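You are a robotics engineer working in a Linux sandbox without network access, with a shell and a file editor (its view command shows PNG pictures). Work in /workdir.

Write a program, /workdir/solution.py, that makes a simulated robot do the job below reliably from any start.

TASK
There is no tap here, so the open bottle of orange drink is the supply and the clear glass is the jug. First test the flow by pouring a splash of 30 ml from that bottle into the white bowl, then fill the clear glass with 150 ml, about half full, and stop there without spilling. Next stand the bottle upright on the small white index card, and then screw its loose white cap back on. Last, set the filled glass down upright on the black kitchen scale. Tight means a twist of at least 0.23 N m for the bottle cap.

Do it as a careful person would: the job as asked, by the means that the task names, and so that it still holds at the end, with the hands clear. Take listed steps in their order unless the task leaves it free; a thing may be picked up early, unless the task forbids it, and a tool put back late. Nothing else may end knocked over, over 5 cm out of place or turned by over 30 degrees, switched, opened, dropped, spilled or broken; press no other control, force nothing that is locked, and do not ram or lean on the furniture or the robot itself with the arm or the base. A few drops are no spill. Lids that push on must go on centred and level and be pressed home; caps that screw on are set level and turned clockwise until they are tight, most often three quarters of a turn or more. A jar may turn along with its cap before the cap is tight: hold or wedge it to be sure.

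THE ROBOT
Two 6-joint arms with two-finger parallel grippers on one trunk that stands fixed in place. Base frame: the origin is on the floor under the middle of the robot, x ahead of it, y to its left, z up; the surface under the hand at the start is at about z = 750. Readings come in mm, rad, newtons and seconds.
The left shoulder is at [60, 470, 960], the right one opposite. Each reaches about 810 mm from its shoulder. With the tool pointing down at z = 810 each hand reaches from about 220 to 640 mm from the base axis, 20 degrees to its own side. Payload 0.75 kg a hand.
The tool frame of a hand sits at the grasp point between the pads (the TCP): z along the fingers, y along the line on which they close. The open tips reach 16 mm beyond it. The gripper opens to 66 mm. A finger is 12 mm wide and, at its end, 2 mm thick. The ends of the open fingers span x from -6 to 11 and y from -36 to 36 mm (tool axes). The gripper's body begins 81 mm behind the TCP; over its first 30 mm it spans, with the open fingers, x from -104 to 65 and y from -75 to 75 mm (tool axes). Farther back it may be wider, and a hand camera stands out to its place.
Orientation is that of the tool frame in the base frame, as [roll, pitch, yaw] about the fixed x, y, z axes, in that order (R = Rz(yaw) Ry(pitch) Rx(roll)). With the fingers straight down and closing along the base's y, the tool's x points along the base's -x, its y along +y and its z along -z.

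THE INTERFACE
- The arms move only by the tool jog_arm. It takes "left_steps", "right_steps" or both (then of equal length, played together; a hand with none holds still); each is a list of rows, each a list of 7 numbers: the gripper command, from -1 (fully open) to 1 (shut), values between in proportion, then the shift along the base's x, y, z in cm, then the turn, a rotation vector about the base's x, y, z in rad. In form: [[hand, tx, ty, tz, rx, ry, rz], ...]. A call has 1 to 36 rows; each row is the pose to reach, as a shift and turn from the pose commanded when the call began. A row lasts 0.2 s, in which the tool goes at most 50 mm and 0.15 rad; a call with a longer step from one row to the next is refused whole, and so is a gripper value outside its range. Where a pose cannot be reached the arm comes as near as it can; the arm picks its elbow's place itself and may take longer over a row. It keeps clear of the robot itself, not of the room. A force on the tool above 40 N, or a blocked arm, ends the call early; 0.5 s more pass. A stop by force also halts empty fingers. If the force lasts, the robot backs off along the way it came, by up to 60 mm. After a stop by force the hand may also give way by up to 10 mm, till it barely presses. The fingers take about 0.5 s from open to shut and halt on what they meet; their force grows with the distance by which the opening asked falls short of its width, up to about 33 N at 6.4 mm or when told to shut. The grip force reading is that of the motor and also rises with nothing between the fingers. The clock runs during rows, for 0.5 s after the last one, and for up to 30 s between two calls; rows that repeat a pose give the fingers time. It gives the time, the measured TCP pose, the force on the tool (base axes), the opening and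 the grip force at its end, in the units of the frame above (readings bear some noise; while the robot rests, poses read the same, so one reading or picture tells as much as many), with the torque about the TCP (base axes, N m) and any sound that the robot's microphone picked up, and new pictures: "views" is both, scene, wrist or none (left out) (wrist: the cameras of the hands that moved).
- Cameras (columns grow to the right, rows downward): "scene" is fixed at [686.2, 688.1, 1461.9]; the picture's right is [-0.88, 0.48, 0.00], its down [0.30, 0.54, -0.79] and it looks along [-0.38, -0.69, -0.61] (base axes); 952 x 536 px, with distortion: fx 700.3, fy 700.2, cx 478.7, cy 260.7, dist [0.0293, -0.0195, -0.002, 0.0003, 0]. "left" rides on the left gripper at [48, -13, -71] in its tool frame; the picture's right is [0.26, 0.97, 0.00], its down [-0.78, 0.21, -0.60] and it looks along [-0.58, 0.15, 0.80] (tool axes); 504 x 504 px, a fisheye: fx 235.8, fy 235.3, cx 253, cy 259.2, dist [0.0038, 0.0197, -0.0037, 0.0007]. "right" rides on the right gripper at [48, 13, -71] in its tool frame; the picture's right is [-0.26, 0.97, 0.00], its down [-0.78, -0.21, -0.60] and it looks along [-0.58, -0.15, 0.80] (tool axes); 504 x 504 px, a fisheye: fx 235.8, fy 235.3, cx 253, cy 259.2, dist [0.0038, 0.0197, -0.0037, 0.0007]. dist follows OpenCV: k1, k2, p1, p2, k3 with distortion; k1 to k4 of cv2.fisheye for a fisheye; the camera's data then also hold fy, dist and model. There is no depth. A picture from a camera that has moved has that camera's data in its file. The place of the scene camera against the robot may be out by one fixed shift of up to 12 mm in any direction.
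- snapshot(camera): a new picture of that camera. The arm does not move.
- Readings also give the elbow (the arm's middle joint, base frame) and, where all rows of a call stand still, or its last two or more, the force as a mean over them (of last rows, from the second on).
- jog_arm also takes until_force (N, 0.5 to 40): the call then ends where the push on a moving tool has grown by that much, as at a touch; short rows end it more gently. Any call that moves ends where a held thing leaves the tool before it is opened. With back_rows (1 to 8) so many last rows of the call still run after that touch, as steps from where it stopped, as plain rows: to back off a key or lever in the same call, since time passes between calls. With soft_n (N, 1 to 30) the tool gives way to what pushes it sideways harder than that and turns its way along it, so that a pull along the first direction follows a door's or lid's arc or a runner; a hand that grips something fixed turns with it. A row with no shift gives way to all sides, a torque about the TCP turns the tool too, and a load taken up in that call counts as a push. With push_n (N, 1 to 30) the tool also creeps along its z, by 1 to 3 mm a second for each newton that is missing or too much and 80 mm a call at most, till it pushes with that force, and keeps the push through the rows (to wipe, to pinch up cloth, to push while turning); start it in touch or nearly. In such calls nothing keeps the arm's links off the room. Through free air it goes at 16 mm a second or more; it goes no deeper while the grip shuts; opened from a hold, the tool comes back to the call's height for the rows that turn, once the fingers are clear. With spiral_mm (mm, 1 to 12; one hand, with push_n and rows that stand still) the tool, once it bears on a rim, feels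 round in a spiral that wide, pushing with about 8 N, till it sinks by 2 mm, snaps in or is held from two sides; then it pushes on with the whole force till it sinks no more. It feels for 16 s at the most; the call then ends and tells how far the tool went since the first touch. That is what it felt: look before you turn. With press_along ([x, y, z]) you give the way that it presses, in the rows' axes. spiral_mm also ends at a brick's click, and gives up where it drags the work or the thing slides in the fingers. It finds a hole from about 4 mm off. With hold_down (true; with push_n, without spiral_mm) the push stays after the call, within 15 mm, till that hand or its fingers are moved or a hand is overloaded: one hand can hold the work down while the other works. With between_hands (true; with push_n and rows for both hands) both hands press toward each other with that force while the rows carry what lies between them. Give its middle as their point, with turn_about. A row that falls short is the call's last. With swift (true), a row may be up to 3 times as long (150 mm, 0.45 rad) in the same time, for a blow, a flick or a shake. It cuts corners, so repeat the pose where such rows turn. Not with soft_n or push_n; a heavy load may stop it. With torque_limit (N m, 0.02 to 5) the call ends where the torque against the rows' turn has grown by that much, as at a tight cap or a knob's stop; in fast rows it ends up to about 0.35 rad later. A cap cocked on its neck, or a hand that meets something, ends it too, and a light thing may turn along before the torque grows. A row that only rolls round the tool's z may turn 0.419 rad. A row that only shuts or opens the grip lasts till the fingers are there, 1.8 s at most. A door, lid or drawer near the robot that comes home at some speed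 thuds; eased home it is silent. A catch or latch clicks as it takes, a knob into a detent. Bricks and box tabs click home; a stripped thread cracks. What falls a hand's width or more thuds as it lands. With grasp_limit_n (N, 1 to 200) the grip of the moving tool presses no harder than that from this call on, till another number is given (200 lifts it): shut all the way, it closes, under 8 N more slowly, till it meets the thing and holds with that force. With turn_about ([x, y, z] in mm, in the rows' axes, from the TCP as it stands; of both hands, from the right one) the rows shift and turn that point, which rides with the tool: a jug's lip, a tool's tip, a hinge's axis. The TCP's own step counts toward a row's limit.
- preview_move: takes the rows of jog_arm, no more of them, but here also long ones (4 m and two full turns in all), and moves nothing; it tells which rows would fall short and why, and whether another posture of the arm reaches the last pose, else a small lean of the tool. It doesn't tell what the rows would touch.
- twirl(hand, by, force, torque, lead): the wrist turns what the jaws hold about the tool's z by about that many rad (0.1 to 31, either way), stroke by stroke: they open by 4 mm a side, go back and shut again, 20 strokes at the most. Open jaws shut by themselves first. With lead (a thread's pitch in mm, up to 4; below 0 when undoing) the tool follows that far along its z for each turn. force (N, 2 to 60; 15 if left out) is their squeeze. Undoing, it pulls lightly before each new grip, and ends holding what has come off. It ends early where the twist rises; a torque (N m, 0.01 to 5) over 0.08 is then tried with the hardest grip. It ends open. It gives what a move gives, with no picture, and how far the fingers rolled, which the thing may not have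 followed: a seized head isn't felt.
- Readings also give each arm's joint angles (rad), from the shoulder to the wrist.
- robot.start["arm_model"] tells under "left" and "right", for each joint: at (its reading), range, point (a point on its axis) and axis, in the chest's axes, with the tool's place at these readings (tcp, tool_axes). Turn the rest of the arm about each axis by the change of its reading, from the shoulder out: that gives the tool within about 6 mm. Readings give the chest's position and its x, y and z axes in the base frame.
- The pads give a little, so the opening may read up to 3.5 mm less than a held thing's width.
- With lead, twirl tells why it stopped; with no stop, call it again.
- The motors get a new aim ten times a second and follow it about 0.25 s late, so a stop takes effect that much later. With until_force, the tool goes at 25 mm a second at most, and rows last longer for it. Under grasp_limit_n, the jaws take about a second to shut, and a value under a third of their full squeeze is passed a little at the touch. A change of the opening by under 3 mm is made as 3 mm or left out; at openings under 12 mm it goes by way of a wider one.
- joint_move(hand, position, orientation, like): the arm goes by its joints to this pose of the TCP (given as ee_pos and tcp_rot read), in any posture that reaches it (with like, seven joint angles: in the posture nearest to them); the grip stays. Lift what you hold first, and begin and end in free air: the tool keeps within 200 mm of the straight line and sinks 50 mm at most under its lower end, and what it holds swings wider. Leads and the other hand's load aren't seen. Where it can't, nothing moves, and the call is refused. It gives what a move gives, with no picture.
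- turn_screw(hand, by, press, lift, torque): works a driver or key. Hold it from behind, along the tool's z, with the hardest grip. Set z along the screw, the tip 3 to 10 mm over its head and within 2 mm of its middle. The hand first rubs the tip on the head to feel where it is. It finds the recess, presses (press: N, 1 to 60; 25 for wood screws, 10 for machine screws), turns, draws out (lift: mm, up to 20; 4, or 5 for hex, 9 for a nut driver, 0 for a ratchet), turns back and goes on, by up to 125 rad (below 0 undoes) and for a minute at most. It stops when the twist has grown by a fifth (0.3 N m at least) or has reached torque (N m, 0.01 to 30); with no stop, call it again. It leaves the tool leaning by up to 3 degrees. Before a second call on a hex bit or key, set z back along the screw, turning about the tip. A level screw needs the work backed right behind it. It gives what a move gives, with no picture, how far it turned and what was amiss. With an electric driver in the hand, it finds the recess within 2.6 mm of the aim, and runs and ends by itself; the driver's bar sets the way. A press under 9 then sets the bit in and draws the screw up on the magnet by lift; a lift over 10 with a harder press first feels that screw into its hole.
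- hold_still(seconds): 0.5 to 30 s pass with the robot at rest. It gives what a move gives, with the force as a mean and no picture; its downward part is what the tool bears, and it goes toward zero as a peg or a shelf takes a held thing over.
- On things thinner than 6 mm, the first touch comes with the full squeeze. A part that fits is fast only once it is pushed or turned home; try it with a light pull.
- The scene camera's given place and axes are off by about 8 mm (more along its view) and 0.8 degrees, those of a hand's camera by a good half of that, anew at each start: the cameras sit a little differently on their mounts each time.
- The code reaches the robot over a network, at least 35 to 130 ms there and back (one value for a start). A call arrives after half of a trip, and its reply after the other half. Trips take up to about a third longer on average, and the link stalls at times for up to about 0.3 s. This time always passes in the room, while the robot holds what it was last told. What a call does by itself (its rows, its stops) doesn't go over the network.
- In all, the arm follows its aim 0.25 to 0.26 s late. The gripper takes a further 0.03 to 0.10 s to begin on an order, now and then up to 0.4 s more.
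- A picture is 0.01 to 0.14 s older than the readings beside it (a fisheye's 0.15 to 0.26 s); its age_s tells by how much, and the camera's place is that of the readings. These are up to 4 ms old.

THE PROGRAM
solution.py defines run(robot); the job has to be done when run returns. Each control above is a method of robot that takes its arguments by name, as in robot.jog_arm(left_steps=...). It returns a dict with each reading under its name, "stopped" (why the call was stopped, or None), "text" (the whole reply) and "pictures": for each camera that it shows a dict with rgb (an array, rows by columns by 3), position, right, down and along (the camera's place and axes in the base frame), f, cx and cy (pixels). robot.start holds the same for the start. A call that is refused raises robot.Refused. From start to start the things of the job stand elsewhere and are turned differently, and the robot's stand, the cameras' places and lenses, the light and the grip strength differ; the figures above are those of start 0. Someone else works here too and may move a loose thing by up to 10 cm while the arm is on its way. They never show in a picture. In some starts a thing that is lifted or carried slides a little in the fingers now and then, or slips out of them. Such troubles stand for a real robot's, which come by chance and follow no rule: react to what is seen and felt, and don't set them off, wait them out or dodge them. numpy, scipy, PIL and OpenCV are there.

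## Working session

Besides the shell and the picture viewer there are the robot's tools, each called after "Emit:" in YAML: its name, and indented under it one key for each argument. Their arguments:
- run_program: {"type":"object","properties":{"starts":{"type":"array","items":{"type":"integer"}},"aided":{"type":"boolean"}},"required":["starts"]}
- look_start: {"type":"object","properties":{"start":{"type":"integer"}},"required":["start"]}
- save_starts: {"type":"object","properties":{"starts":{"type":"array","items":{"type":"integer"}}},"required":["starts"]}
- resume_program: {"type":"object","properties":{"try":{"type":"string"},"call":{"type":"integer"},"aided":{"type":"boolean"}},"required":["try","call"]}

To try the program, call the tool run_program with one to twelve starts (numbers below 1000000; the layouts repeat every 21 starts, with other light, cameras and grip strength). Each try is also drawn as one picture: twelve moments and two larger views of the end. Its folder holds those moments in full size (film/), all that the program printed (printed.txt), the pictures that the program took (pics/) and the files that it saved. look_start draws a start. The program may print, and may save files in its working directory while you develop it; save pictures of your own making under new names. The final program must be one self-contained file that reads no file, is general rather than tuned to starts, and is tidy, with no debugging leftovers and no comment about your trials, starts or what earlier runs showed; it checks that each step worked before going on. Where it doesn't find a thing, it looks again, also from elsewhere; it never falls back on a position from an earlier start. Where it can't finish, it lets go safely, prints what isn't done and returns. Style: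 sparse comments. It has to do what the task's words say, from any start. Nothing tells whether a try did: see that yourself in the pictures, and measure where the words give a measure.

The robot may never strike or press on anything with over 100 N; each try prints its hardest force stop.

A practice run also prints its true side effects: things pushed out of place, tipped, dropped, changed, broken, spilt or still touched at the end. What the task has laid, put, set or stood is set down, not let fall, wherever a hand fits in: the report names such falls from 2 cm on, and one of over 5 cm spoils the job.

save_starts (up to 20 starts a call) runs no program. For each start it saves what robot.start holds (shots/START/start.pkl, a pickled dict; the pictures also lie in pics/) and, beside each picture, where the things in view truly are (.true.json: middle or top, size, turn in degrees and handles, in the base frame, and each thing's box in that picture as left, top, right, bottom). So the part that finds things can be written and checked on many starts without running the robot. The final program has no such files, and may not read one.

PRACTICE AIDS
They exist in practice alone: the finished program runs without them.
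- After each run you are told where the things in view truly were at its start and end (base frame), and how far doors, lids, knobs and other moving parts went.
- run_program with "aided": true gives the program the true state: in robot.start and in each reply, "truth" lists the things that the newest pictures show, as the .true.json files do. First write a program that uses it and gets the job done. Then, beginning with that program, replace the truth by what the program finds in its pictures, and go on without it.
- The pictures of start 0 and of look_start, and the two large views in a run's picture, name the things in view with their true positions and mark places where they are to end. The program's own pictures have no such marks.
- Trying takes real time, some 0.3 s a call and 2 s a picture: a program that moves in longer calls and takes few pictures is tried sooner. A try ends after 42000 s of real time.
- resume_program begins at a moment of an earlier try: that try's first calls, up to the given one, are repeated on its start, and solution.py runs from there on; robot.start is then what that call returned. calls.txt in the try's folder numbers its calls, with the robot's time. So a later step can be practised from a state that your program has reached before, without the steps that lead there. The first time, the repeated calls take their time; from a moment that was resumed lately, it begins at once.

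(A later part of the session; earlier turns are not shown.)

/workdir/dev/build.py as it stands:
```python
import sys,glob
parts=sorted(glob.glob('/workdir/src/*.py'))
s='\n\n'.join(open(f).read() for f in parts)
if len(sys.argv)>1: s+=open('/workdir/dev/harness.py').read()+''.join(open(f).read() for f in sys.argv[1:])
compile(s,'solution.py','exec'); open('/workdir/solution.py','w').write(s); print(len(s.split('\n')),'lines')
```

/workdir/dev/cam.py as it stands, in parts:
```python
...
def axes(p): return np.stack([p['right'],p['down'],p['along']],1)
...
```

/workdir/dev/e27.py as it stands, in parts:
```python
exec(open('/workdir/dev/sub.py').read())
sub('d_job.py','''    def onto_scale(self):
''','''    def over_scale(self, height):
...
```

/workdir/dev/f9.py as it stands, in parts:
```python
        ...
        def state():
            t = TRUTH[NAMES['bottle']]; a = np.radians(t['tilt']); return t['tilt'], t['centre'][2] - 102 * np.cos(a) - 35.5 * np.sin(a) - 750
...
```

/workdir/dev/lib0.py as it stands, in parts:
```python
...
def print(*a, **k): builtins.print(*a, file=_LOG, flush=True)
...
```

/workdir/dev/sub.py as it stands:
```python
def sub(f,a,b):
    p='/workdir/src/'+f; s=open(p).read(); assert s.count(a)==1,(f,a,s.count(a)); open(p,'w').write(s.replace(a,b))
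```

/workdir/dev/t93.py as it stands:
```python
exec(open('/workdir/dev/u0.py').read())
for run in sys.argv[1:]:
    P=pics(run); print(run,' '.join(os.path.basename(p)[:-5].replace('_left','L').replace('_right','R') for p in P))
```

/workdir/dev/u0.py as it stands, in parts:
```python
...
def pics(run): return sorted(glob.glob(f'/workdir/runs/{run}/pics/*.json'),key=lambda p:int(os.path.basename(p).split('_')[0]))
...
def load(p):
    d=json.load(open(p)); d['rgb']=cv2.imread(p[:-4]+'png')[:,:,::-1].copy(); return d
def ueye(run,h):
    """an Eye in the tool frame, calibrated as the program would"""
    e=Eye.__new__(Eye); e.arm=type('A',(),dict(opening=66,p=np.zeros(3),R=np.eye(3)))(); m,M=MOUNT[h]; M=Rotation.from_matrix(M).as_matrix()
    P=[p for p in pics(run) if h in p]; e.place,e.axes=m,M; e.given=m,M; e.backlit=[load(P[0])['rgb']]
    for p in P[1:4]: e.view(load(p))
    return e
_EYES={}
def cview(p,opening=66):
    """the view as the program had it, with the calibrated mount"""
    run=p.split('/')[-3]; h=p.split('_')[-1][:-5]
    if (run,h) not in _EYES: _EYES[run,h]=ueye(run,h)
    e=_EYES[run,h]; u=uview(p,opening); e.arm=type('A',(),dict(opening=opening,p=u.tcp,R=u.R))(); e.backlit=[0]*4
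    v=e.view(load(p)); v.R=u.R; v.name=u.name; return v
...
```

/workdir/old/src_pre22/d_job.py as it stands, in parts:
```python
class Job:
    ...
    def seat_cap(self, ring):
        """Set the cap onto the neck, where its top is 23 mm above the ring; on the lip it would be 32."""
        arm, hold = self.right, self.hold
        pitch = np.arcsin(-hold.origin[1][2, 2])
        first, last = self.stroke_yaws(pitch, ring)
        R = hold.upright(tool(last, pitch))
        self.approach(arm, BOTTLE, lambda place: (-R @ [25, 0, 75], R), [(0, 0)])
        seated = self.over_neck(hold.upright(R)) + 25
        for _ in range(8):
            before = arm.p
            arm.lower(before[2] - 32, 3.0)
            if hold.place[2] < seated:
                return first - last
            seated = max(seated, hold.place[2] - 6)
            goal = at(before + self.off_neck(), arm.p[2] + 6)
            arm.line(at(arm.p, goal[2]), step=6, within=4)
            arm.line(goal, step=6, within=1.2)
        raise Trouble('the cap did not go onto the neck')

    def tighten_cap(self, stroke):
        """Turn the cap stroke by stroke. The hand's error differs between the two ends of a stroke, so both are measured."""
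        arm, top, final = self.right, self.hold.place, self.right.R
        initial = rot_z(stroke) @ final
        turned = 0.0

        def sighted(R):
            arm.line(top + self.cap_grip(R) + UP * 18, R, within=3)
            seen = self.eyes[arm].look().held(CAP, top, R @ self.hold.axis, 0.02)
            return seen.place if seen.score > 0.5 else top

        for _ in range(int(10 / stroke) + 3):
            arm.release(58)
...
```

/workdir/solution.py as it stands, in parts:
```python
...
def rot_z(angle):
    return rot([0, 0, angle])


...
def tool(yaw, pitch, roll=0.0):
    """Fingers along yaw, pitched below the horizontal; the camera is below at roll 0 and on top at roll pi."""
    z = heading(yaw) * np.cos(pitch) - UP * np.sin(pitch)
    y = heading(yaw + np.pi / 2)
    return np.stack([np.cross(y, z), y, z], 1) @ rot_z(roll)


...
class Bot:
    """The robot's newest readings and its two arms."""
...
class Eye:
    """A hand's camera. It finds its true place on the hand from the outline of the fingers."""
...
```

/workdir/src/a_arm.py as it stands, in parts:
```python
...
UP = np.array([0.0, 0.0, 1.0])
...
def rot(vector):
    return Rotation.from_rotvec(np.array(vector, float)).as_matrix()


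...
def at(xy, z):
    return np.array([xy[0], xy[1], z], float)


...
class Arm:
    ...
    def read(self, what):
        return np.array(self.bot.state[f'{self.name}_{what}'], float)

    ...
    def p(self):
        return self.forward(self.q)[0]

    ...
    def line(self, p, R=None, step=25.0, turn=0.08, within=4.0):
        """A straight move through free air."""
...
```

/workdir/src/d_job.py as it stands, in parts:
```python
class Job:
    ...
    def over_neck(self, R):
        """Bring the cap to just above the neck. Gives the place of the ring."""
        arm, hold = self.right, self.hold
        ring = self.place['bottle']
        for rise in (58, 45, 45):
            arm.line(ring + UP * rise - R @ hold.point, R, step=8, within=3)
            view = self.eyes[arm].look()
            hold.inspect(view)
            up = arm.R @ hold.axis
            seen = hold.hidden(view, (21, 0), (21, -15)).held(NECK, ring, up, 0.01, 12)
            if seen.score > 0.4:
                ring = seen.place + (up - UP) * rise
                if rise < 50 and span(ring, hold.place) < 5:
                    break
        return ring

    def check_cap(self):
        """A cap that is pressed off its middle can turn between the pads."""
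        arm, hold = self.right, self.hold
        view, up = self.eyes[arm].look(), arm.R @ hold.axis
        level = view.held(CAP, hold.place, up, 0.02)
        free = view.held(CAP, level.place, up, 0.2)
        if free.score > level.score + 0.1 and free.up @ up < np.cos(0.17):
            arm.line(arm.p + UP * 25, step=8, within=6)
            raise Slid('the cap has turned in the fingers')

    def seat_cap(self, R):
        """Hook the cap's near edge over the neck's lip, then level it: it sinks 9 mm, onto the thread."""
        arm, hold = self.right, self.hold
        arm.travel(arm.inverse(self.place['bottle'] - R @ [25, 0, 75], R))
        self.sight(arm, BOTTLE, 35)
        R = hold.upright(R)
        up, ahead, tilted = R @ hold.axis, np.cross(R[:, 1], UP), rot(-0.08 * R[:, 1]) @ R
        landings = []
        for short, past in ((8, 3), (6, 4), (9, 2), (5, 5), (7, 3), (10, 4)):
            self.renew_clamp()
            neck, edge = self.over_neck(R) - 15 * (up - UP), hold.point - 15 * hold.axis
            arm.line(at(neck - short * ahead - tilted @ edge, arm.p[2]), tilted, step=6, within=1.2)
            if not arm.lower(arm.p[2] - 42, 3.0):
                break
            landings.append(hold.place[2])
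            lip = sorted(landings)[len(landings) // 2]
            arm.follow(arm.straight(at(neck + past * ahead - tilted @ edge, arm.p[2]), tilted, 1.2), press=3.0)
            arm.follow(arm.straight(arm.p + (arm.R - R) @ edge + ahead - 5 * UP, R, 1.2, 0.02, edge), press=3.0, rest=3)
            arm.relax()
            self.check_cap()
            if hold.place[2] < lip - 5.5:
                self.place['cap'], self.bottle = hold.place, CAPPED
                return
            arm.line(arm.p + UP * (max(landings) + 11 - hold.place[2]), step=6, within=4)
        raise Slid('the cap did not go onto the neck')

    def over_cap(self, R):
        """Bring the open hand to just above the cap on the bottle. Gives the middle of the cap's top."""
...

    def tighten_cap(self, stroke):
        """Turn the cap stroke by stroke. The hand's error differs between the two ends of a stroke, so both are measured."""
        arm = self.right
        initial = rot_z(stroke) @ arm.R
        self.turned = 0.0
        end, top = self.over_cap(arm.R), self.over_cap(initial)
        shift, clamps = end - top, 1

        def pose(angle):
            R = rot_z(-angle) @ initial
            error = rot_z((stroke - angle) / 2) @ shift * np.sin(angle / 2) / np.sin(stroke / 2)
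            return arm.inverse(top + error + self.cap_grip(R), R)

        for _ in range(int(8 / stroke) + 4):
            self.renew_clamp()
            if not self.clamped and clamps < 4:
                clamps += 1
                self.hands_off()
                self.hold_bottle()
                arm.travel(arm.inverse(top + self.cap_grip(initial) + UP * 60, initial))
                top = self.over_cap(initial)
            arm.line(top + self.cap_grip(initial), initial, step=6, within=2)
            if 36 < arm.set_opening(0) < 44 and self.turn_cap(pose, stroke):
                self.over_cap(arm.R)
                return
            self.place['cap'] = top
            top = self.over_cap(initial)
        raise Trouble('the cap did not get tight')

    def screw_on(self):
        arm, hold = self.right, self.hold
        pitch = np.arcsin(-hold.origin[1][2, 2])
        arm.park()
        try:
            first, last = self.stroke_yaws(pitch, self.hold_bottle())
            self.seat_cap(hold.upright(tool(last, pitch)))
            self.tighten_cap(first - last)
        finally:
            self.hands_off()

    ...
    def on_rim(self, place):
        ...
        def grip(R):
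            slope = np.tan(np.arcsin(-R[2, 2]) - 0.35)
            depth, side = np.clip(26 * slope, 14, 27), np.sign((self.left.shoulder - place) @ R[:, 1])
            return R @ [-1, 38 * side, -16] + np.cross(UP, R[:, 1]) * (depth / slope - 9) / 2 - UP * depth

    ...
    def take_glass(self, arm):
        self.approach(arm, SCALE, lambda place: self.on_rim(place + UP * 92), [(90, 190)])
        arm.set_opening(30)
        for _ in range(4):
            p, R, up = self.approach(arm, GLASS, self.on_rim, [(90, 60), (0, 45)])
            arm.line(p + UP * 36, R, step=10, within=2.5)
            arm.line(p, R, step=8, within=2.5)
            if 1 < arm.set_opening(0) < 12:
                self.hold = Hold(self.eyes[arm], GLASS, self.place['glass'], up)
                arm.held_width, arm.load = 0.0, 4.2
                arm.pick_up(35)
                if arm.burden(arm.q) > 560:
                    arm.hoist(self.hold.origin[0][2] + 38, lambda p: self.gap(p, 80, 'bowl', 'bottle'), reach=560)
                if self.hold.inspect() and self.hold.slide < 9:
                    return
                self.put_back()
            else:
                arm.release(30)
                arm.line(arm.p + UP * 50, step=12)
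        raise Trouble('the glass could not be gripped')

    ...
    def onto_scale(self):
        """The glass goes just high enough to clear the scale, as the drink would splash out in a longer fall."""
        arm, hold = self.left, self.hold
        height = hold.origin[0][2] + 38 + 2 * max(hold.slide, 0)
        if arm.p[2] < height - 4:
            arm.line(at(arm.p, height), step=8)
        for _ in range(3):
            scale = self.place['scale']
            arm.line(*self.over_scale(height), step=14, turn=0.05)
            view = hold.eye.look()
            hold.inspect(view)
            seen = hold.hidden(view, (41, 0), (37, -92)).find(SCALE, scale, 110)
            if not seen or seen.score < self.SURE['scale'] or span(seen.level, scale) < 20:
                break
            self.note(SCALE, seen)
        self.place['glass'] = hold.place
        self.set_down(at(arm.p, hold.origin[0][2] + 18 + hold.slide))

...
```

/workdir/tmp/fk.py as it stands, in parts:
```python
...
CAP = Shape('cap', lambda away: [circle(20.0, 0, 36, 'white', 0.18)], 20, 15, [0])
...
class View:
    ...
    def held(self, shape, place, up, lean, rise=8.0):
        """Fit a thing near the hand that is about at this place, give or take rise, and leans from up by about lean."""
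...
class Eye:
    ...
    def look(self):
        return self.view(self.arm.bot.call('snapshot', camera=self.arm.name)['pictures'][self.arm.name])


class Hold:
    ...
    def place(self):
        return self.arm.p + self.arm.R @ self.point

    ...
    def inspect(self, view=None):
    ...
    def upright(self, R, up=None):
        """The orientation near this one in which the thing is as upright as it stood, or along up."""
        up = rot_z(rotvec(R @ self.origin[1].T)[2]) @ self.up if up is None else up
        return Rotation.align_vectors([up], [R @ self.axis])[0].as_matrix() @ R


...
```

View /workdir/view/w2.png

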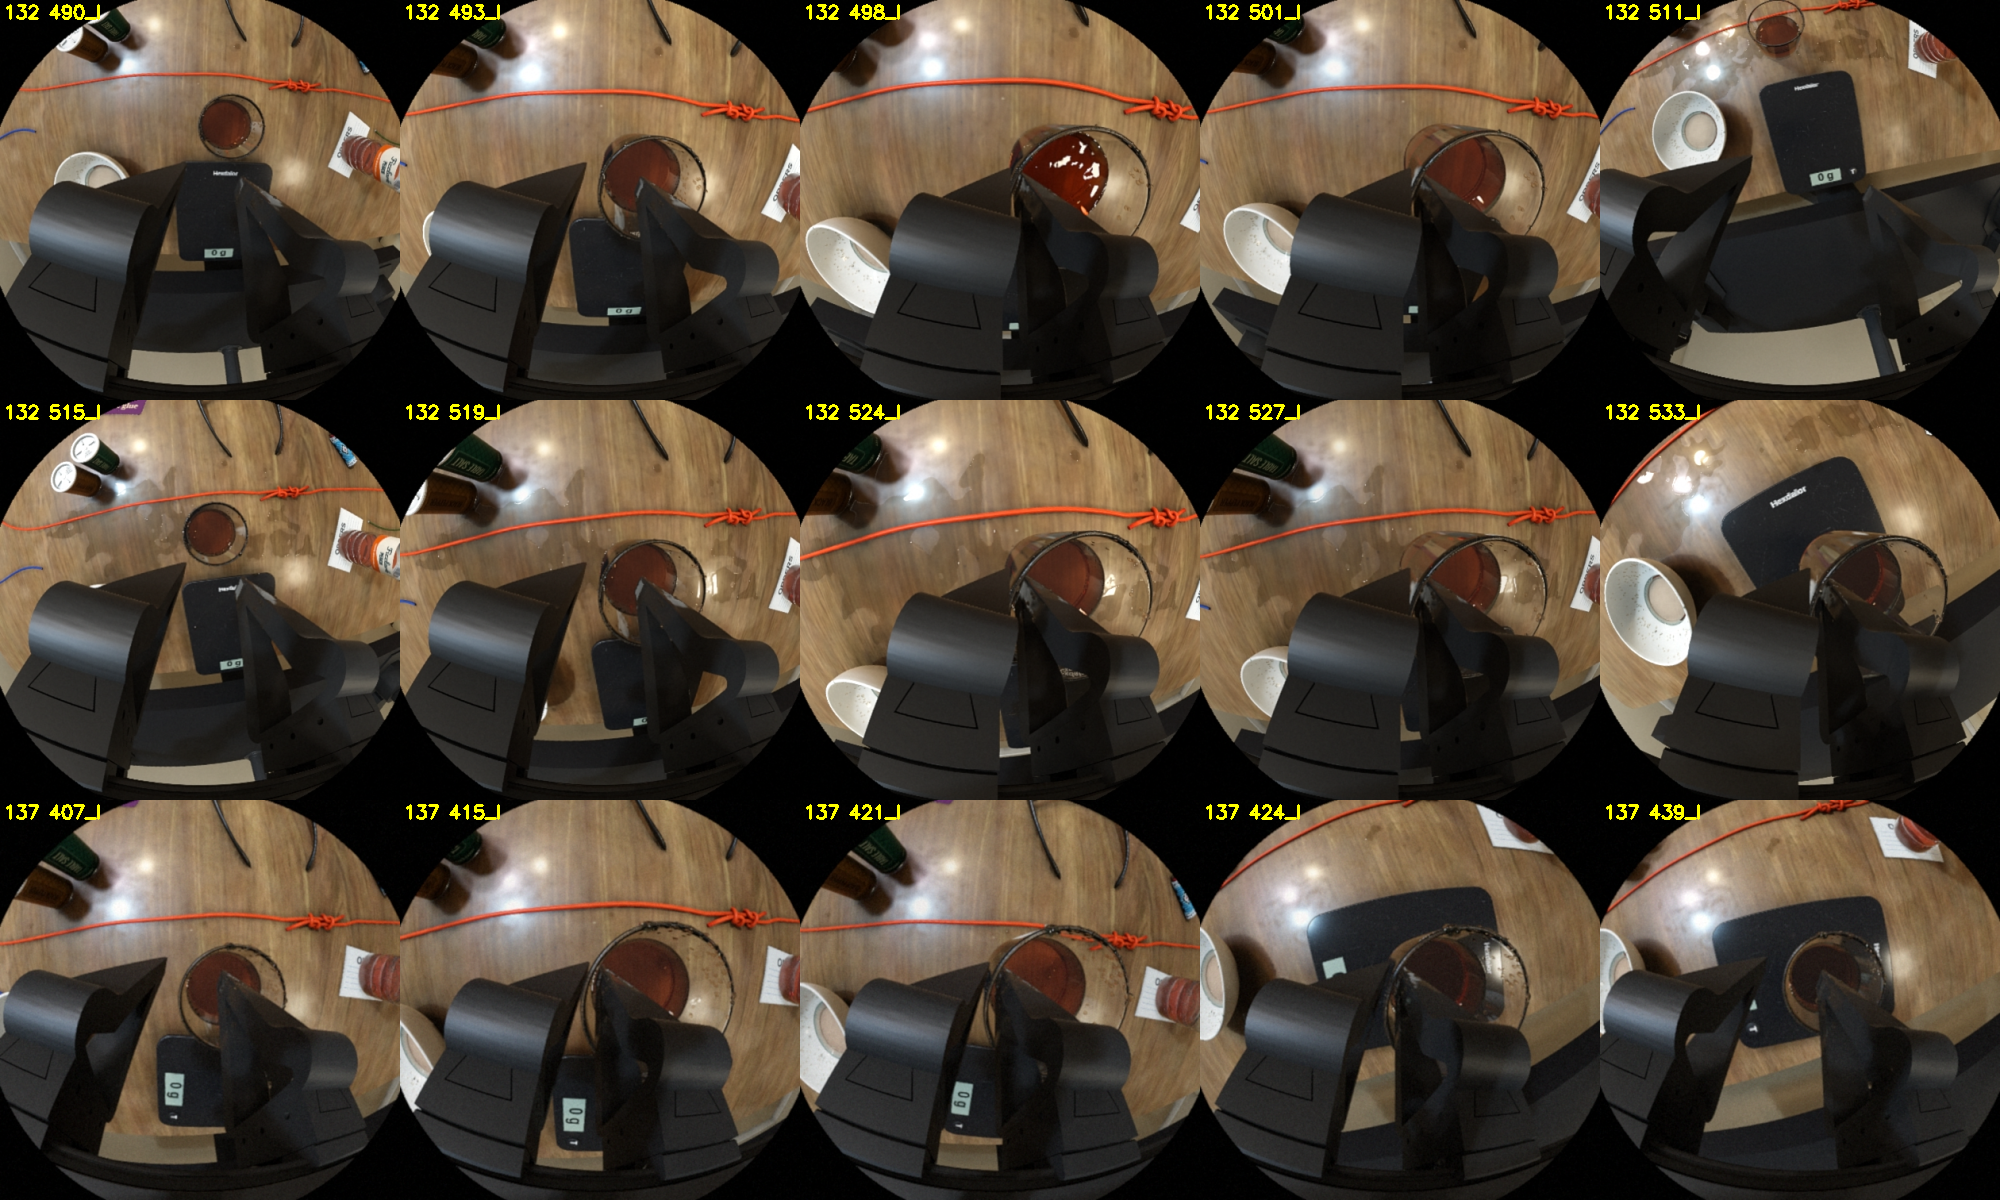

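```bash
cd /workdir; grep -l "arm_model" dev/*.py | head; cat > dev/e28.py <<'EOF'
exec(open('/workdir/dev/sub.py').read())
sub('d_job.py','''        """Bring the cap to just above the neck. Gives the place of the ring."""
        arm, hold = self.right, self.hold
        ring = self.place['bottle']
        for rise in (58, 45, 45):
            arm.line(ring + UP * rise - R @ hold.point, R, step=8, within=3)
            view = self.eyes[arm].look()
            hold.inspect(view)
            up = arm.R @ hold.axis
''','''        """Bring the cap to just above the neck, level however it sits. Gives the place of the ring."""
        arm, hold = self.right, self.hold
        ring, up = self.place['bottle'], hold.upright(R) @ hold.axis
        for rise in (58, 45, 45):
            R = hold.upright(R)
            arm.line(ring + UP * rise - R @ hold.point, R, step=8, within=3)
            view = self.eyes[arm].look()
            hold.inspect(view)
''')
sub('d_job.py','''        view, up = self.eyes[arm].look(), arm.R @ hold.axis
        level = view.held(CAP, hold.place, up, 0.02)
        free = view.held(CAP, level.place, up, 0.2)
''','''        view, up = self.eyes[arm].look(), arm.R @ hold.origin[1].T @ hold.up
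        level = view.held(CAP, hold.place, up, 0.02)
        free = view.held(CAP, level.place, up, 0.2)
''')
sub('d_job.py','''        R = hold.upright(R)
        up, ahead, tilted = R @ hold.axis, np.cross(R[:, 1], UP), rot(-0.08 * R[:, 1]) @ R
        landings = []
''','''        up, ahead = hold.upright(R) @ hold.axis, np.cross(R[:, 1], UP)
        landings = []
''')
sub('d_job.py','''            arm.line(at(neck - short * ahead - tilted @ edge, arm.p[2]), tilted, step=6, within=1.2)
''','''            R = hold.upright(R)
            tilted = rot(-0.08 * R[:, 1]) @ R
            arm.line(at(neck - short * ahead - tilted @ edge, arm.p[2]), tilted, step=6, within=1.2)
''')
sub('d_job.py','''            if hold.place[2] < lip - 5.5:
''','''            if 5.5 < lip - hold.place[2] < 17:
''')
sub('d_job.py','np.clip(26 * slope, 14, 27)','np.clip(26 * slope, 14, 31)')
sub('d_job.py','''                if self.hold.inspect() and self.hold.slide < 9:
''','''                # The glass leans in the pinch, which alone lowers its middle by up to a centimetre.
                if self.hold.inspect() and self.hold.slide < 15:
''')
sub('d_job.py','38 + 2 * max(hold.slide, 0)','38 + max(hold.slide, 0)')
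EOF
python3 dev/e28.py; python3 dev/build.py; grep -n "def over_neck" -A62 src/d_job.py; sed -n '398,420p' runs/047_start139/calls.txt
```

```text
dev/harness.py
dev/t7.py
1691 lines
475:    def over_neck(self, R):
476-        """Bring the cap to just above the neck, level however it sits. Gives the place of the ring."""
477-        arm, hold = self.right, self.hold
478-        ring, up = self.place['bottle'], hold.upright(R) @ hold.axis
479-        for rise in (58, 45, 45):
480-            R = hold.upright(R)
481-            arm.line(ring + UP * rise - R @ hold.point, R, step=8, within=3)
482-            view = self.eyes[arm].look()
483-            hold.inspect(view)
484-            seen = hold.hidden(view, (21, 0), (21, -15)).held(NECK, ring, up, 0.01, 12)
485-            if seen.score > 0.4:
486-                ring = seen.place + (up - UP) * rise
487-                if rise < 50 and span(ring, hold.place) < 5:
488-                    break
489-        return ring
490-
491-    def check_cap(self):
492-        """A cap that is pressed off its middle can turn between the pads."""
493-        arm, hold = self.right, self.hold
494-        view, up = self.eyes[arm].look(), arm.R @ hold.origin[1].T @ hold.up
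495-        level = view.held(CAP, hold.place, up, 0.02)
496-        free = view.held(CAP, level.place, up, 0.2)
497-        if free.score > level.score + 0.1 and free.up @ up < np.cos(0.17):
498-            arm.line(arm.p + UP * 25, step=8, within=6)
499-            raise Slid('the cap has turned in the fingers')
500-
501-    def seat_cap(self, R):
502-        """Hook the cap's near edge over the neck's lip, then level it: it sinks 9 mm, onto the thread."""
503-        arm, hold = self.right, self.hold
504-        arm.travel(arm.inverse(self.place['bottle'] - R @ [25, 0, 75], R))
505-        self.sight(arm, BOTTLE, 35)
506-        up, ahead = hold.upright(R) @ hold.axis, np.cross(R[:, 1], UP)
507-        landings = []
508-        for short, past in ((8, 3), (6, 4), (9, 2), (5, 5), (7, 3), (10, 4)):
509-            self.renew_clamp()
510-            neck, edge = self.over_neck(R) - 15 * (up - UP), hold.point - 15 * hold.axis
511-            R = hold.upright(R)
512-            tilted = rot(-0.08 * R[:, 1]) @ R
513-            arm.line(at(neck - short * ahead - tilted @ edge, arm.p[2]), tilted, step=6, within=1.2)
514-            if not arm.lower(arm.p[2] - 42, 3.0):
515-                break
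516-            landings.append(hold.place[2])
517-            lip = sorted(landings)[len(landings) // 2]
518-            arm.follow(arm.straight(at(neck + past * ahead - tilted @ edge, arm.p[2]), tilted, 1.2), press=3.0)
519-            arm.follow(arm.straight(arm.p + (arm.R - R) @ edge + ahead - 5 * UP, R, 1.2, 0.02, edge), press=3.0, rest=3)
520-            arm.relax()
521-            self.check_cap()
522-            if 5.5 < lip - hold.place[2] < 17:
523-                self.place['cap'], self.bottle = hold.place, CAPPED
524-                return
525-            arm.line(arm.p + UP * (max(landings) + 11 - hold.place[2]), step=6, within=4)
526-        raise Slid('the cap did not go onto the neck')
527-
528-    def over_cap(self, R):
529-        """Bring the open hand to just above the cap on the bottle. Gives the middle of the cap's top."""
530-        arm = self.right
531-        if arm.grip > 0:
532-            arm.relax()
533-            arm.release(58)
534-            arm.line(arm.p + UP * 18, step=10, within=6)
535-        for rise in (18, 18, 60, 18, 18):
536-            expected = self.place['cap']
537-            arm.line(expected + self.cap_grip(R) + UP * rise, R, within=3)
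398 475.5 s snapshot
399 476.2 s snapshot
400 478.5 s jog_arm
401 485.7 s jog_arm
402 488.9 s jog_arm
403 489.0 s snapshot
404 495.7 s jog_arm
405 495.8 s snapshot
406 497.6 s jog_arm
407 499.6 s jog_arm
408 500.6 s jog_arm
409 500.7 s snapshot
410 502.8 s jog_arm
411 503.7 s jog_arm
412 504.8 s jog_arm
413 505.8 s jog_arm
414 505.9 s snapshot
415 507.1 s jog_arm
416 508.1 s jog_arm
417 509.9 s jog_arm
418 511.5 s jog_arm
419 511.6 s snapshot
420 513.6 s jog_arm
```

```bash
cd /workdir; cat > dev/e29.py <<'EOF'
exec(open('/workdir/dev/sub.py').read())
sub('d_job.py','''    def tighten_cap(self, stroke):''','''    def tighten_cap(self, final, stroke):''')
sub('d_job.py','''        initial = rot_z(stroke) @ arm.R
''','''        initial = rot_z(stroke) @ final
''')
sub('d_job.py','self.over_cap(arm.R), self.over_cap(initial)','self.over_cap(final), self.over_cap(initial)')
sub('d_job.py','''            self.seat_cap(hold.upright(tool(last, pitch)))
            self.tighten_cap(first - last)
''','''            R = hold.upright(tool(last, pitch))
            self.seat_cap(R)
            self.tighten_cap(R, first - last)
''')
EOF
python3 dev/e29.py; python3 dev/build.py; cp solution.py old/sol47.py
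cat > dev/t104.py <<'EOF'
exec(open('/workdir/dev/u0.py').read())
for spec in sys.argv[1:]:
    run,last=spec.split(':'); nums=[(int(os.path.basename(p).split('_')[0]),p) for p in pics(run) if 'scene' not in p]
    nums=[x for x in nums if x[0]<int(last)]
    k=max(i for i,x in enumerate(nums) if 'left' in x[1]); g=max(i for i,x in enumerate(nums[:k]) if 'right' in x[1])
    row=[]; pt=None
    for n,p in [nums[g]]+nums[k+2:]:
        v=cview(p,39); R=v.R; tcp=v.tcp
        if pt is None: pt,ax=R.T@(R@[5,0,10.]+UP*(12+(R@[11,0,16])[2]-(R@[5,0,10.])[2])),R.T@UP; row.append('prior %.3f'%np.arctan2(-ax[0],-ax[2]))
        s=v.held(CAP,tcp+R@pt,R@ax,0.03)
        if s.score>0.42: pt,ax=R.T@(s.place-tcp),R.T@s.up*[1,0,1]
        row.append('%.3f(%.2f)'%(np.arctan2(-ax[0],-ax[2]),s.score))
    print(run,*row)
EOF
python3 dev/t104.py 047_start137:330 047_start138:267 047_start139:377 047_start141:324 047_start142:269 042_start129:328 042_start132:348 042_start133:278 042_start134:318 042_start135:333 042_start136:386 046_start125:139 046_start132:156 045_start116:179 044_start127:126 044_start117:140 044_start130:142
cat > dev/mk4.py <<'EOF'
exec(open('/workdir/dev/u0.py').read())
run=sys.argv[1]; m=pickle.load(open('/workdir/shots/0/start.pkl','rb'))['arm_model']
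E={h:ueye(run,h) for h in ('left','right')}
print('\n\n_MODEL =',{h:{'point':np.array(m[h]['point']).tolist()} for h in E})
print('_EYES =',{h:(e.place.tolist(),e.axes.tolist()) for h,e in E.items()})
EOF
python3 dev/mk4.py 047_start139 > dev/x4a.py
cat > dev/x4.py <<'EOF'
_job = run
def run(robot):
    if robot.start['t'] < 5:
        return _job(robot)
    import sys
    out, T = open('log.txt', 'w'), {}
    def einit(self, arm):
        self.arm, (self.place, self.axes), self.backlit = arm, map(np.array, _EYES[arm.name]), [0] * 4
    Eye.__init__ = einit
    class R0:
        start, Refused = {**robot.start, 'arm_model': _MODEL}, robot.Refused
        def __getattr__(self, name): return getattr(robot, name)
    j = Job(R0())
    def log(*a): print(round(j.bot.state['t'], 1), *[np.round(x, 2) if isinstance(x, np.ndarray) else round(x, 2) if isinstance(x, float) else x for x in a], file=out, flush=True)
    def who():
        f, names = sys._getframe(2), []
        for _ in range(9):
            if f and hasattr(Job, f.f_code.co_name): names.append(f.f_code.co_name)
            f = f and f.f_back
        return '<'.join(names[:2])
    call = Bot.call
    def logged(self, control, **a):
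        r = call(self, control, **a); L = j.left
        g = [t for t in r.get('truth') or [] if t['name'] == 'tumbler']
        if j.hold and L.grip > 0:
            log(who(), control, 'rise', float(L.p[2] - j.hold.origin[0][2]), 'open', L.opening, 'g', float(L.read('grip_force')), 'slide', j.hold.slide, j.hold.axis, r.get('stopped'), g and {k: v for k, v in g[0].items() if k not in ('name', 'box')}, [v for k, v in r.items() if 'sound' in k or 'hear' in k])
        return r
    Bot.call = logged
    j.place.update(bottle=np.array([477., -165, 939]), bowl=np.array([412., 361, 818]), glass=np.array([492., 135, 842]))
    try:
        MODE(j, log)
    except Exception as t:
        log('ERR', repr(t))
EOF
cat dev/x4a.py dev/x4.py >> solution.py; echo "def MODE(j, log): j.weigh_glass()" >> solution.py; python3 -c "import ast;ast.parse(open('solution.py').read())"
```

```text
1692 lines
047_start137 prior 0.512 0.507(0.84) 0.506(0.90) 0.510(0.90)
047_start138 prior 0.005 -0.002(0.49) -0.010(0.89) -0.009(0.89)
047_start139 prior 0.290 0.277(0.89) 0.215(0.91) 0.194(0.91)
047_start141 prior 0.434 0.412(0.89) 0.401(0.90) 0.397(0.90) 0.395(0.89) 0.395(0.90) 0.399(0.91)
047_start142 prior 0.305 0.303(0.90) 0.299(0.90) 0.300(0.91)
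042_start129 prior 0.587 0.605(0.90) 0.605(0.90) 0.605(0.90)
042_start132 prior 0.012 0.007(0.49) -0.007(0.83) -0.013(0.83)
042_start133 prior 0.729 0.706(0.90) 0.699(0.90) 0.700(0.90)
042_start134 prior 0.309 0.343(0.91) 0.347(0.89) 0.348(0.89)
042_start135 prior 0.458 0.459(0.90) 0.462(0.89) 0.458(0.89)
042_start136 prior 0.457 0.441(0.91) 0.369(0.92) 0.342(0.92)
046_start125 prior -0.011 -0.002(0.82) -0.005(0.83) -0.001(0.83)
046_start132 prior 0.015 0.008(0.50) 0.004(0.83) 0.004(0.83)
045_start116 prior 0.464 0.465(0.90) 0.461(0.86) 0.455(0.90)
044_start127 prior 0.113 0.119(0.61) 0.112(0.84) 0.106(0.85)
044_start117 prior 0.015 0.010(0.49) 0.002(0.86) 0.000(0.86)
044_start130 prior 0.431 0.407(0.89) 0.406(0.90) 0.404(0.90)
```

Emit:
resume_program:
  try: "047_start139"
  call: 401
  aided: true

```text
start 139: the program ran to its end; ended at 568 s after 57 calls; force stops 0; side effects: spilled 24 ml or g; something was spilt; picture: runs/048_start139/film.png
truly, at the start (base frame, mm): sports drink bottle middle [494.0, 0.0, 852.0], turned -2.0 degrees; cereal bowl middle [412.0, 361.0, 784.0], turned 0.0 degrees; tumbler middle [490.0, 126.0, 796.0], turned -88.0 degrees; index card middle [477.0, -167.0, 751.0], turned -92.0 degrees; kitchen scale middle [315.0, 70.0, 759.0], turned -90.0 degrees; bottle cap middle [380.0, -90.0, 757.0], turned -90.0 degrees; kitchen scale tare button middle [229.0, 15.0, 769.0], slid to -0.0 (shut 0.0, open 2.0); shaker lid middle [627.0, 285.0, 831.0], turned -52.0 degrees; pepper dial middle [626.0, 286.0, 830.0], turned to 90.0 degrees (shut 0.0, open 90.0); shaker lid middle [656.0, 248.0, 831.0], turned -70.0 degrees; salt dial middle [657.0, 248.0, 830.0], turned to 0.0 degrees (shut 0.0, open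 90.0); paracord middle [580.0, 203.0, 753.0]; pepper shaker middle [627.0, 285.0, 791.0], turned -52.0 degrees; salt shaker middle [656.0, 248.0, 791.0], turned -70.0 degrees; paracord middle [603.0, -265.0, 753.0]
truly, at the end (base frame, mm): sports drink bottle middle [477.0, -165.0, 854.0], turned -8.0 degrees; cereal bowl middle [412.0, 361.0, 784.0], turned 0.0 degrees; tumbler middle [318.0, 65.0, 814.0], turned -107.0 degrees; index card middle [477.0, -167.0, 751.0], turned -92.0 degrees; kitchen scale middle [315.0, 70.0, 759.0], turned -90.0 degrees; bottle cap middle [477.0, -165.0, 952.0], turned -32.0 degrees; paracord offcut middle [521.0, -406.0, 752.0]; shaker lid middle [627.0, 285.0, 831.0], turned -52.0 degrees; pepper dial middle [626.0, 286.0, 830.0], turned to 90.0 degrees (shut 0.0, open 90.0); shaker lid middle [656.0, 248.0, 831.0], turned -70.0 degrees; salt dial middle [657.0, 248.0, 830.0], turned to 0.0 degrees (shut 0.0, open 90.0); pepper shaker middle [627.0, 285.0, 791.0], turned -52.0 degrees; cord lock middle [585.0, -619.0, 756.0], turned -75.0 degrees; paracord middle [603.0, -265.0, 753.0]; salt shaker middle [656.0, 248.0, 791.0], turned -70.0 degrees; candle lid middle [750.0, -350.0, 791.0], turned -90.0 degrees
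truly, parts that move: kitchen scale tare button slides from 0 (shut) to 2 (open) mm: -0 at the start, -0 to -0 on the way, -0 at the end; pepper dial turns from 0 (shut) to 90 (open) degrees: 90 at the start, 90 to 90 on the way, 90 at the end; salt dial turns from 0 (shut) to 90 (open) degrees: 0 at the start, 0 to 0 on the way, 0 at the end; left sunglasses arm turns from 0 (shut) to 82 (open) degrees: -0 at the start, -0 to -0 on the way, -0 at the end; right sunglasses arm turns from 0 (shut) to 90 (open) degrees: 0 at the start, 0 to 0 on the way, 0 at the end; gas lever slides from 0 (shut) to 3 (open) mm: -0 at the start, -0 to -0 on the way, -0 at the end
Looking for the glass, as the left hand lost what it held.
```

```bash
cd /workdir; cut -c1-260 runs/048_start139/log.txt; python3 dev/build.py; python3 dev/t93.py 048_start139
```

```text
511.8 take_glass<carry jog_arm rise 33.43 open 3.7 g 33.3 slide 0.0 [ 0.2   0.02 -0.98] None {'centre': [496.0, 131.0, 826.0], 'size': [80.0, 78.0, 92.0], 'yaw': -80.0, 'tilt': 5, 'foot_top_z': [775.0, 876.0]} []
511.8 take_glass<carry snapshot rise 33.43 open 3.7 g 33.3 slide 0.0 [ 0.2   0.02 -0.98] None {'centre': [496.0, 131.0, 826.0], 'size': [80.0, 78.0, 92.0], 'yaw': -80.0, 'tilt': 5, 'foot_top_z': [775.0, 876.0]} []
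513.8 onto_scale<carry jog_arm rise 54.53 open 0.0 g 25.9 slide 7.61 [ 0.18 -0.03 -0.98] stopped in row 3 (left hand): the held thing left the tool; the commanded pose is now the measured one {'centre': [502.0, 145.0, 796.0], 'size': [80.0, 78.0, 92.0], 'yaw':
523.1 take_glass<carry jog_arm rise 204.51 open 29.8 g 0.0 slide 7.61 [ 0.18 -0.03 -0.98] None {'centre': [502.0, 145.0, 796.0], 'size': [80.0, 78.0, 92.0], 'yaw': -92.0, 'tilt': 0, 'foot_top_z': [750.0, 842.0]} []
525.1 approach<take_glass jog_arm rise 163.71 open 29.8 g 0.1 slide 7.61 [ 0.18 -0.03 -0.98] None {'centre': [502.0, 145.0, 796.0], 'size': [80.0, 78.0, 92.0], 'yaw': -92.0, 'tilt': 0, 'foot_top_z': [750.0, 842.0]} []
526.1 approach<take_glass jog_arm rise 152.91 open 29.8 g 0.0 slide 7.61 [ 0.18 -0.03 -0.98] None {'centre': [502.0, 145.0, 796.0], 'size': [80.0, 78.0, 92.0], 'yaw': -92.0, 'tilt': 0, 'foot_top_z': [750.0, 842.0]} []
526.1 sight<approach snapshot rise 152.91 open 29.8 g 0.0 slide 7.61 [ 0.18 -0.03 -0.98] None {'centre': [502.0, 145.0, 796.0], 'size': [80.0, 78.0, 92.0], 'yaw': -92.0, 'tilt': 0, 'foot_top_z': [750.0, 842.0]} []
528.3 approach<take_glass jog_arm rise 39.9 open 29.8 g 0.1 slide 7.61 [ 0.18 -0.03 -0.98] None {'centre': [502.0, 145.0, 796.0], 'size': [80.0, 78.0, 92.0], 'yaw': -92.0, 'tilt': 0, 'foot_top_z': [750.0, 842.0]} []
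528.3 sight<approach snapshot rise 39.9 open 29.8 g 0.1 slide 7.61 [ 0.18 -0.03 -0.98] None {'centre': [502.0, 145.0, 796.0], 'size': [80.0, 78.0, 92.0], 'yaw': -92.0, 'tilt': 0, 'foot_top_z': [750.0, 842.0]} []
529.8 take_glass<carry jog_arm rise 27.74 open 29.8 g 0.1 slide 7.61 [ 0.18 -0.03 -0.98] None {'centre': [502.0, 145.0, 796.0], 'size': [80.0, 78.0, 92.0], 'yaw': -92.0, 'tilt': 0, 'foot_top_z': [750.0, 842.0]} []
530.8 take_glass<carry jog_arm rise 32.41 open 29.8 g 0.2 slide 7.61 [ 0.18 -0.03 -0.98] None {'centre': [502.0, 145.0, 796.0], 'size': [80.0, 78.0, 92.0], 'yaw': -92.0, 'tilt': 0, 'foot_top_z': [750.0, 842.0]} []
532.6 take_glass<carry jog_arm rise 0.27 open 29.8 g 0.0 slide 7.61 [ 0.18 -0.03 -0.98] None {'centre': [502.0, 145.0, 796.0], 'size': [80.0, 78.0, 92.0], 'yaw': -92.0, 'tilt': 0, 'foot_top_z': [750.0, 842.0]} []
533.6 take_glass<carry jog_arm rise -2.99 open 29.8 g 0.1 slide 7.61 [ 0.18 -0.03 -0.98] None {'centre': [502.0, 145.0, 796.0], 'size': [80.0, 78.0, 92.0], 'yaw': -92.0, 'tilt': 0, 'foot_top_z': [750.0, 842.0]} []
535.2 take_glass<carry jog_arm rise -3.37 open 3.2 g 32.9 slide 7.61 [ 0.18 -0.03 -0.98] None {'centre': [509.0, 145.0, 796.0], 'size': [80.0, 78.0, 92.0], 'yaw': -82.0, 'tilt': 0, 'foot_top_z': [750.0, 842.0]} []
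535.2 __init__<take_glass snapshot rise -3.37 open 3.2 g 32.9 slide 7.61 [ 0.18 -0.03 -0.98] None {'centre': [509.0, 145.0, 796.0], 'size': [80.0, 78.0, 92.0], 'yaw': -82.0, 'tilt': 0, 'foot_top_z': [750.0, 842.0]} []
537.4 take_glass<carry jog_arm rise 35.1 open 3.2 g 32.9 slide 0.0 [ 0.19 -0.   -0.98] None {'centre': [509.0, 146.0, 829.0], 'size': [80.0, 78.0, 92.0], 'yaw': -83.0, 'tilt': 1, 'foot_top_z': [782.0, 876.0]} []
537.4 take_glass<carry snapshot rise 35.1 open 3.2 g 32.9 slide 0.0 [ 0.19 -0.   -0.98] None {'centre': [509.0, 146.0, 829.0], 'size': [80.0, 78.0, 92.0], 'yaw': -83.0, 'tilt': 1, 'foot_top_z': [782.0, 876.0]} []
538.6 onto_scale<carry jog_arm rise 41.02 open 3.2 g 33.1 slide 3.55 [ 0.2  -0.09 -0.98] None {'centre': [509.0, 146.0, 836.0], 'size': [80.0, 78.0, 92.0], 'yaw': -83.0, 'tilt': 2, 'foot_top_z': [788.0, 883.0]} []
542.4 onto_scale<carry jog_arm rise 44.24 open 3.2 g 33.4 slide 3.55 [ 0.2  -0.09 -0.98] None {'centre': [316.0, 66.0, 836.0], 'size': [80.0, 78.0, 92.0], 'yaw': -108.0, 'tilt': 6, 'foot_top_z': [785.0, 888.0]} []
542.4 onto_scale<carry snapshot rise 44.24 open 3.2 g 33.4 slide 3.55 [ 0.2  -0.09 -0.98] None {'centre': [316.0, 66.0, 836.0], 'size': [80.0, 78.0, 92.0], 'yaw': -108.0, 'tilt': 6, 'foot_top_z': [785.0, 888.0]} []
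543.8 set_down<onto_scale jog_arm rise 39.86 open 3.2 g 33.6 slide 3.7 [ 0.16 -0.02 -0.99] None {'centre': [316.0, 66.0, 831.0], 'size': [80.0, 78.0, 92.0], 'yaw': -108.0, 'tilt': 6, 'foot_top_z': [779.0, 883.0]} []
544.8 set_down<onto_scale jog_arm rise 35.81 open 3.2 g 32.6 slide 3.7 [ 0.16 -0.02 -0.99] None {'centre': [315.0, 66.0, 827.0], 'size': [80.0, 78.0, 92.0], 'yaw': -108.0, 'tilt': 6, 'foot_top_z': [776.0, 879.0]} []
545.8 set_down<onto_scale jog_arm rise 32.42 open 3.2 g 32.9 slide 3.7 [ 0.16 -0.02 -0.99] None {'centre': [316.0, 66.0, 824.0], 'size': [80.0, 78.0, 92.0], 'yaw': -108.0, 'tilt': 6, 'foot_top_z': [773.0, 876.0]} []
546.8 set_down<onto_scale jog_arm rise 27.87 open 3.2 g 32.9 slide 3.7 [ 0.16 -0.02 -0.99] None {'centre': [315.0, 66.0, 819.0], 'size': [80.0, 78.0, 92.0], 'yaw': -108.0, 'tilt': 6, 'foot_top_z': [768.0, 871.0]} []
547.8 set_down<onto_scale jog_arm rise 25.15 open 3.2 g 33.0 slide 3.7 [ 0.16 -0.02 -0.99] None {'centre': [315.0, 66.0, 817.0], 'size': [80.0, 78.0, 92.0], 'yaw': -108.0, 'tilt': 6, 'foot_top_z': [766.0, 869.0]} []
548.8 set_down<onto_scale jog_arm rise 24.82 open 3.2 g 32.5 slide 3.7 [ 0.16 -0.02 -0.99] None {'centre': [316.0, 65.0, 817.0], 'size': [80.0, 78.0, 92.0], 'yaw': -108.0, 'tilt': 6, 'foot_top_z': [766.0, 868.0]} []
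549.8 set_down<onto_scale jog_arm rise 23.77 open 3.2 g 32.9 slide 3.7 [ 0.16 -0.02 -0.99] None {'centre': [317.0, 63.0, 816.0], 'size': [80.0, 78.0, 92.0], 'yaw': -107.0, 'tilt': 4, 'foot_top_z': [766.0, 867.0]} []
550.8 set_down<onto_scale jog_arm rise 23.86 open 3.2 g 32.5 slide 3.7 [ 0.16 -0.02 -0.99] None {'centre': [317.0, 63.0, 816.0], 'size': [80.0, 78.0, 92.0], 'yaw': -107.0, 'tilt': 4, 'foot_top_z': [766.0, 867.0]} []
552.4 set_down<onto_scale jog_arm rise 23.54 open 13.3 g 0.0 slide 3.7 [ 0.16 -0.02 -0.99] None {'centre': [318.0, 65.0, 814.0], 'size': [80.0, 78.0, 92.0], 'yaw': -107.0, 'tilt': 0, 'foot_top_z': [768.0, 860.0]} []
553.9 set_down<onto_scale jog_arm rise 23.82 open 30.3 g 0.0 slide 3.7 [ 0.16 -0.02 -0.99] None {'centre': [318.0, 65.0, 814.0], 'size': [80.0, 78.0, 92.0], 'yaw': -107.0, 'tilt': 0, 'foot_top_z': [768.0, 860.0]} []
555.7 set_down<onto_scale jog_arm rise 71.8 open 30.3 g 0.1 slide 3.7 [ 0.16 -0.02 -0.99] None {'centre': [318.0, 65.0, 814.0], 'size': [80.0, 78.0, 92.0], 'yaw': -107.0, 'tilt': 0, 'foot_top_z': [768.0, 860.0]} []
555.7 weigh_glass snapshot rise 71.8 open 30.3 g 0.1 slide 3.7 [ 0.16 -0.02 -0.99] None {'centre': [318.0, 65.0, 814.0], 'size': [80.0, 78.0, 92.0], 'yaw': -107.0, 'tilt': 0, 'foot_top_z': [768.0, 860.0]} []
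557.9 weigh_glass jog_arm rise 176.09 open 30.3 g 0.1 slide 3.7 [ 0.16 -0.02 -0.99] None {'centre': [318.0, 65.0, 814.0], 'size': [80.0, 78.0, 92.0], 'yaw': -107.0, 'tilt': 0, 'foot_top_z': [768.0, 860.0]} []
565.7 weigh_glass jog_arm rise 260.66 open 30.3 g 0.0 slide 3.7 [ 0.16 -0.02 -0.99] None {'centre': [318.0, 65.0, 814.0], 'size': [80.0, 78.0, 92.0], 'yaw': -107.0, 'tilt': 0, 'foot_top_z': [768.0, 860.0]} []
567.5 weigh_glass jog_arm rise 279.28 open 30.3 g 0.2 slide 3.7 [ 0.16 -0.02 -0.99] None {'centre': [318.0, 65.0, 814.0], 'size': [80.0, 78.0, 92.0], 'yaw': -107.0, 'tilt': 0, 'foot_top_z': [768.0, 860.0]} []
1692 lines
048_start139 448L 450L 454L 457L 461L 463L 471L 475L 477L 483L 485L 488L 501L
```

```bash
cd /workdir; cat > dev/e30.py <<'EOF'
exec(open('/workdir/dev/sub.py').read())
sub('d_job.py','[(90, 60), (0, 45)]','[(90, 64), (0, 49)]')
sub('d_job.py','arm.line(p + UP * 36, R, step=10, within=2.5)','arm.line(p + UP * 40, R, step=10, within=2.5)')
EOF
python3 dev/e30.py; python3 dev/build.py; cp solution.py old/sol48.py; python3 -m pyflakes solution.py; tail -n 25 dev/fake2.py | cut -c1-220; diff old/sol46.py solution.py
```

```text
1692 lines
                return
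        s.w[h]=w; s.att.pop(h,None)
    def joint_move(s,hand,position,orientation,like): s.cmd[hand]=np.array(position),Rotation.from_euler('xyz',orientation).as_matrix(); s.to(hand,*s.cmd[hand]); return s.rep()
    def jog_arm(s,**a):
        for h in s.q:
            p0,R0=s.cmd[h]
            for r in a.get(h+'_steps',[]):
                s.grip(h,r[0]); last=s.cmd[h][1]; s.cmd[h]=p0+10*np.array(r[1:4]),rot(r[4:])@R0; s.to(h,*s.cmd[h]); s.t+=.2
                if TAG[0]=='tighten_cap' and h in s.att: s.turn-=rotvec(s.cmd[h][1]@last.T)[2]
        s.t+=.5; return s.rep()
    def snapshot(s,camera): return s.rep()
    def hold_still(s,seconds): s.t+=seconds; return s.rep()
class FV:
    def hide(s,*a): return s
    def whiteness(s,*a): return 200
    def find(s,shape,*a): k='bottle' if shape.name=='neck' else shape.name; return Seen(F.top[k].copy(),F.ax[k].copy(),F.yaw[k],.95,F.top[k].copy())
    refine=polish=held=find
Eye.look=lambda s:FV()
import os
if os.path.exists('/workdir/dev/fakepour.py'): exec(open('/workdir/dev/fakepour.py').read())
for n in map(int,sys.argv[1:]):
    F=Fake(n); TRUTH.clear(); _truth(F.start)
    try: go(F)
    except Exception as x: print('EXC',repr(x)[:90],[f.name for f in traceback.extract_tb(x.__traceback__)][-3:])
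    print(n,round(F.t),'turn %.2f'%F.turn,*[f'{k[:8]}:{v[0]}{v[1]}' for k,v in F.worst.items() if v[0]<14])
1459c1459
<         """Bring the cap to just above the neck. Gives the place of the ring."""
---
>         """Bring the cap to just above the neck, level however it sits. Gives the place of the ring."""
1461c1461
<         ring = self.place['bottle']
---
>         ring, up = self.place['bottle'], hold.upright(R) @ hold.axis
1462a1463
>             R = hold.upright(R)
1466d1466
<             up = arm.R @ hold.axis
1477c1477
<         view, up = self.eyes[arm].look(), arm.R @ hold.axis
---
>         view, up = self.eyes[arm].look(), arm.R @ hold.origin[1].T @ hold.up
1489,1490c1489
<         R = hold.upright(R)
<         up, ahead, tilted = R @ hold.axis, np.cross(R[:, 1], UP), rot(-0.08 * R[:, 1]) @ R
---
>         up, ahead = hold.upright(R) @ hold.axis, np.cross(R[:, 1], UP)
1494a1494,1495
>             R = hold.upright(R)
>             tilted = rot(-0.08 * R[:, 1]) @ R
1504c1505
<             if hold.place[2] < lip - 5.5:
---
>             if 5.5 < lip - hold.place[2] < 17:
1550c1551
<     def tighten_cap(self, stroke):
---
>     def tighten_cap(self, final, stroke):
1553c1554
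<         initial = rot_z(stroke) @ arm.R
---
>         initial = rot_z(stroke) @ final
1555c1556
<         end, top = self.over_cap(arm.R), self.over_cap(initial)
---
>         end, top = self.over_cap(final), self.over_cap(initial)
1585,1586c1586,1588
<             self.seat_cap(hold.upright(tool(last, pitch)))
<             self.tighten_cap(first - last)
---
>             R = hold.upright(tool(last, pitch))
>             self.seat_cap(R)
>             self.tighten_cap(R, first - last)
1600c1602
<             depth, side = np.clip(26 * slope, 14, 27), np.sign((self.left.shoulder - place) @ R[:, 1])
---
>             depth, side = np.clip(26 * slope, 14, 31), np.sign((self.left.shoulder - place) @ R[:, 1])
1609,1610c1611,1612
<             p, R, up = self.approach(arm, GLASS, self.on_rim, [(90, 60), (0, 45)])
<             arm.line(p + UP * 36, R, step=10, within=2.5)
---
>             p, R, up = self.approach(arm, GLASS, self.on_rim, [(90, 64), (0, 49)])
>             arm.line(p + UP * 40, R, step=10, within=2.5)
1618c1620,1621
<                 if self.hold.inspect() and self.hold.slide < 9:
---
>                 # The glass leans in the pinch, which alone lowers its middle by up to a centimetre.
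>                 if self.hold.inspect() and self.hold.slide < 15:
1637c1640
<         height = hold.origin[0][2] + 38 + 2 * max(hold.slide, 0)
---
>         height = hold.origin[0][2] + 38 + max(hold.slide, 0)
python3.13: No module named pyflakes
```

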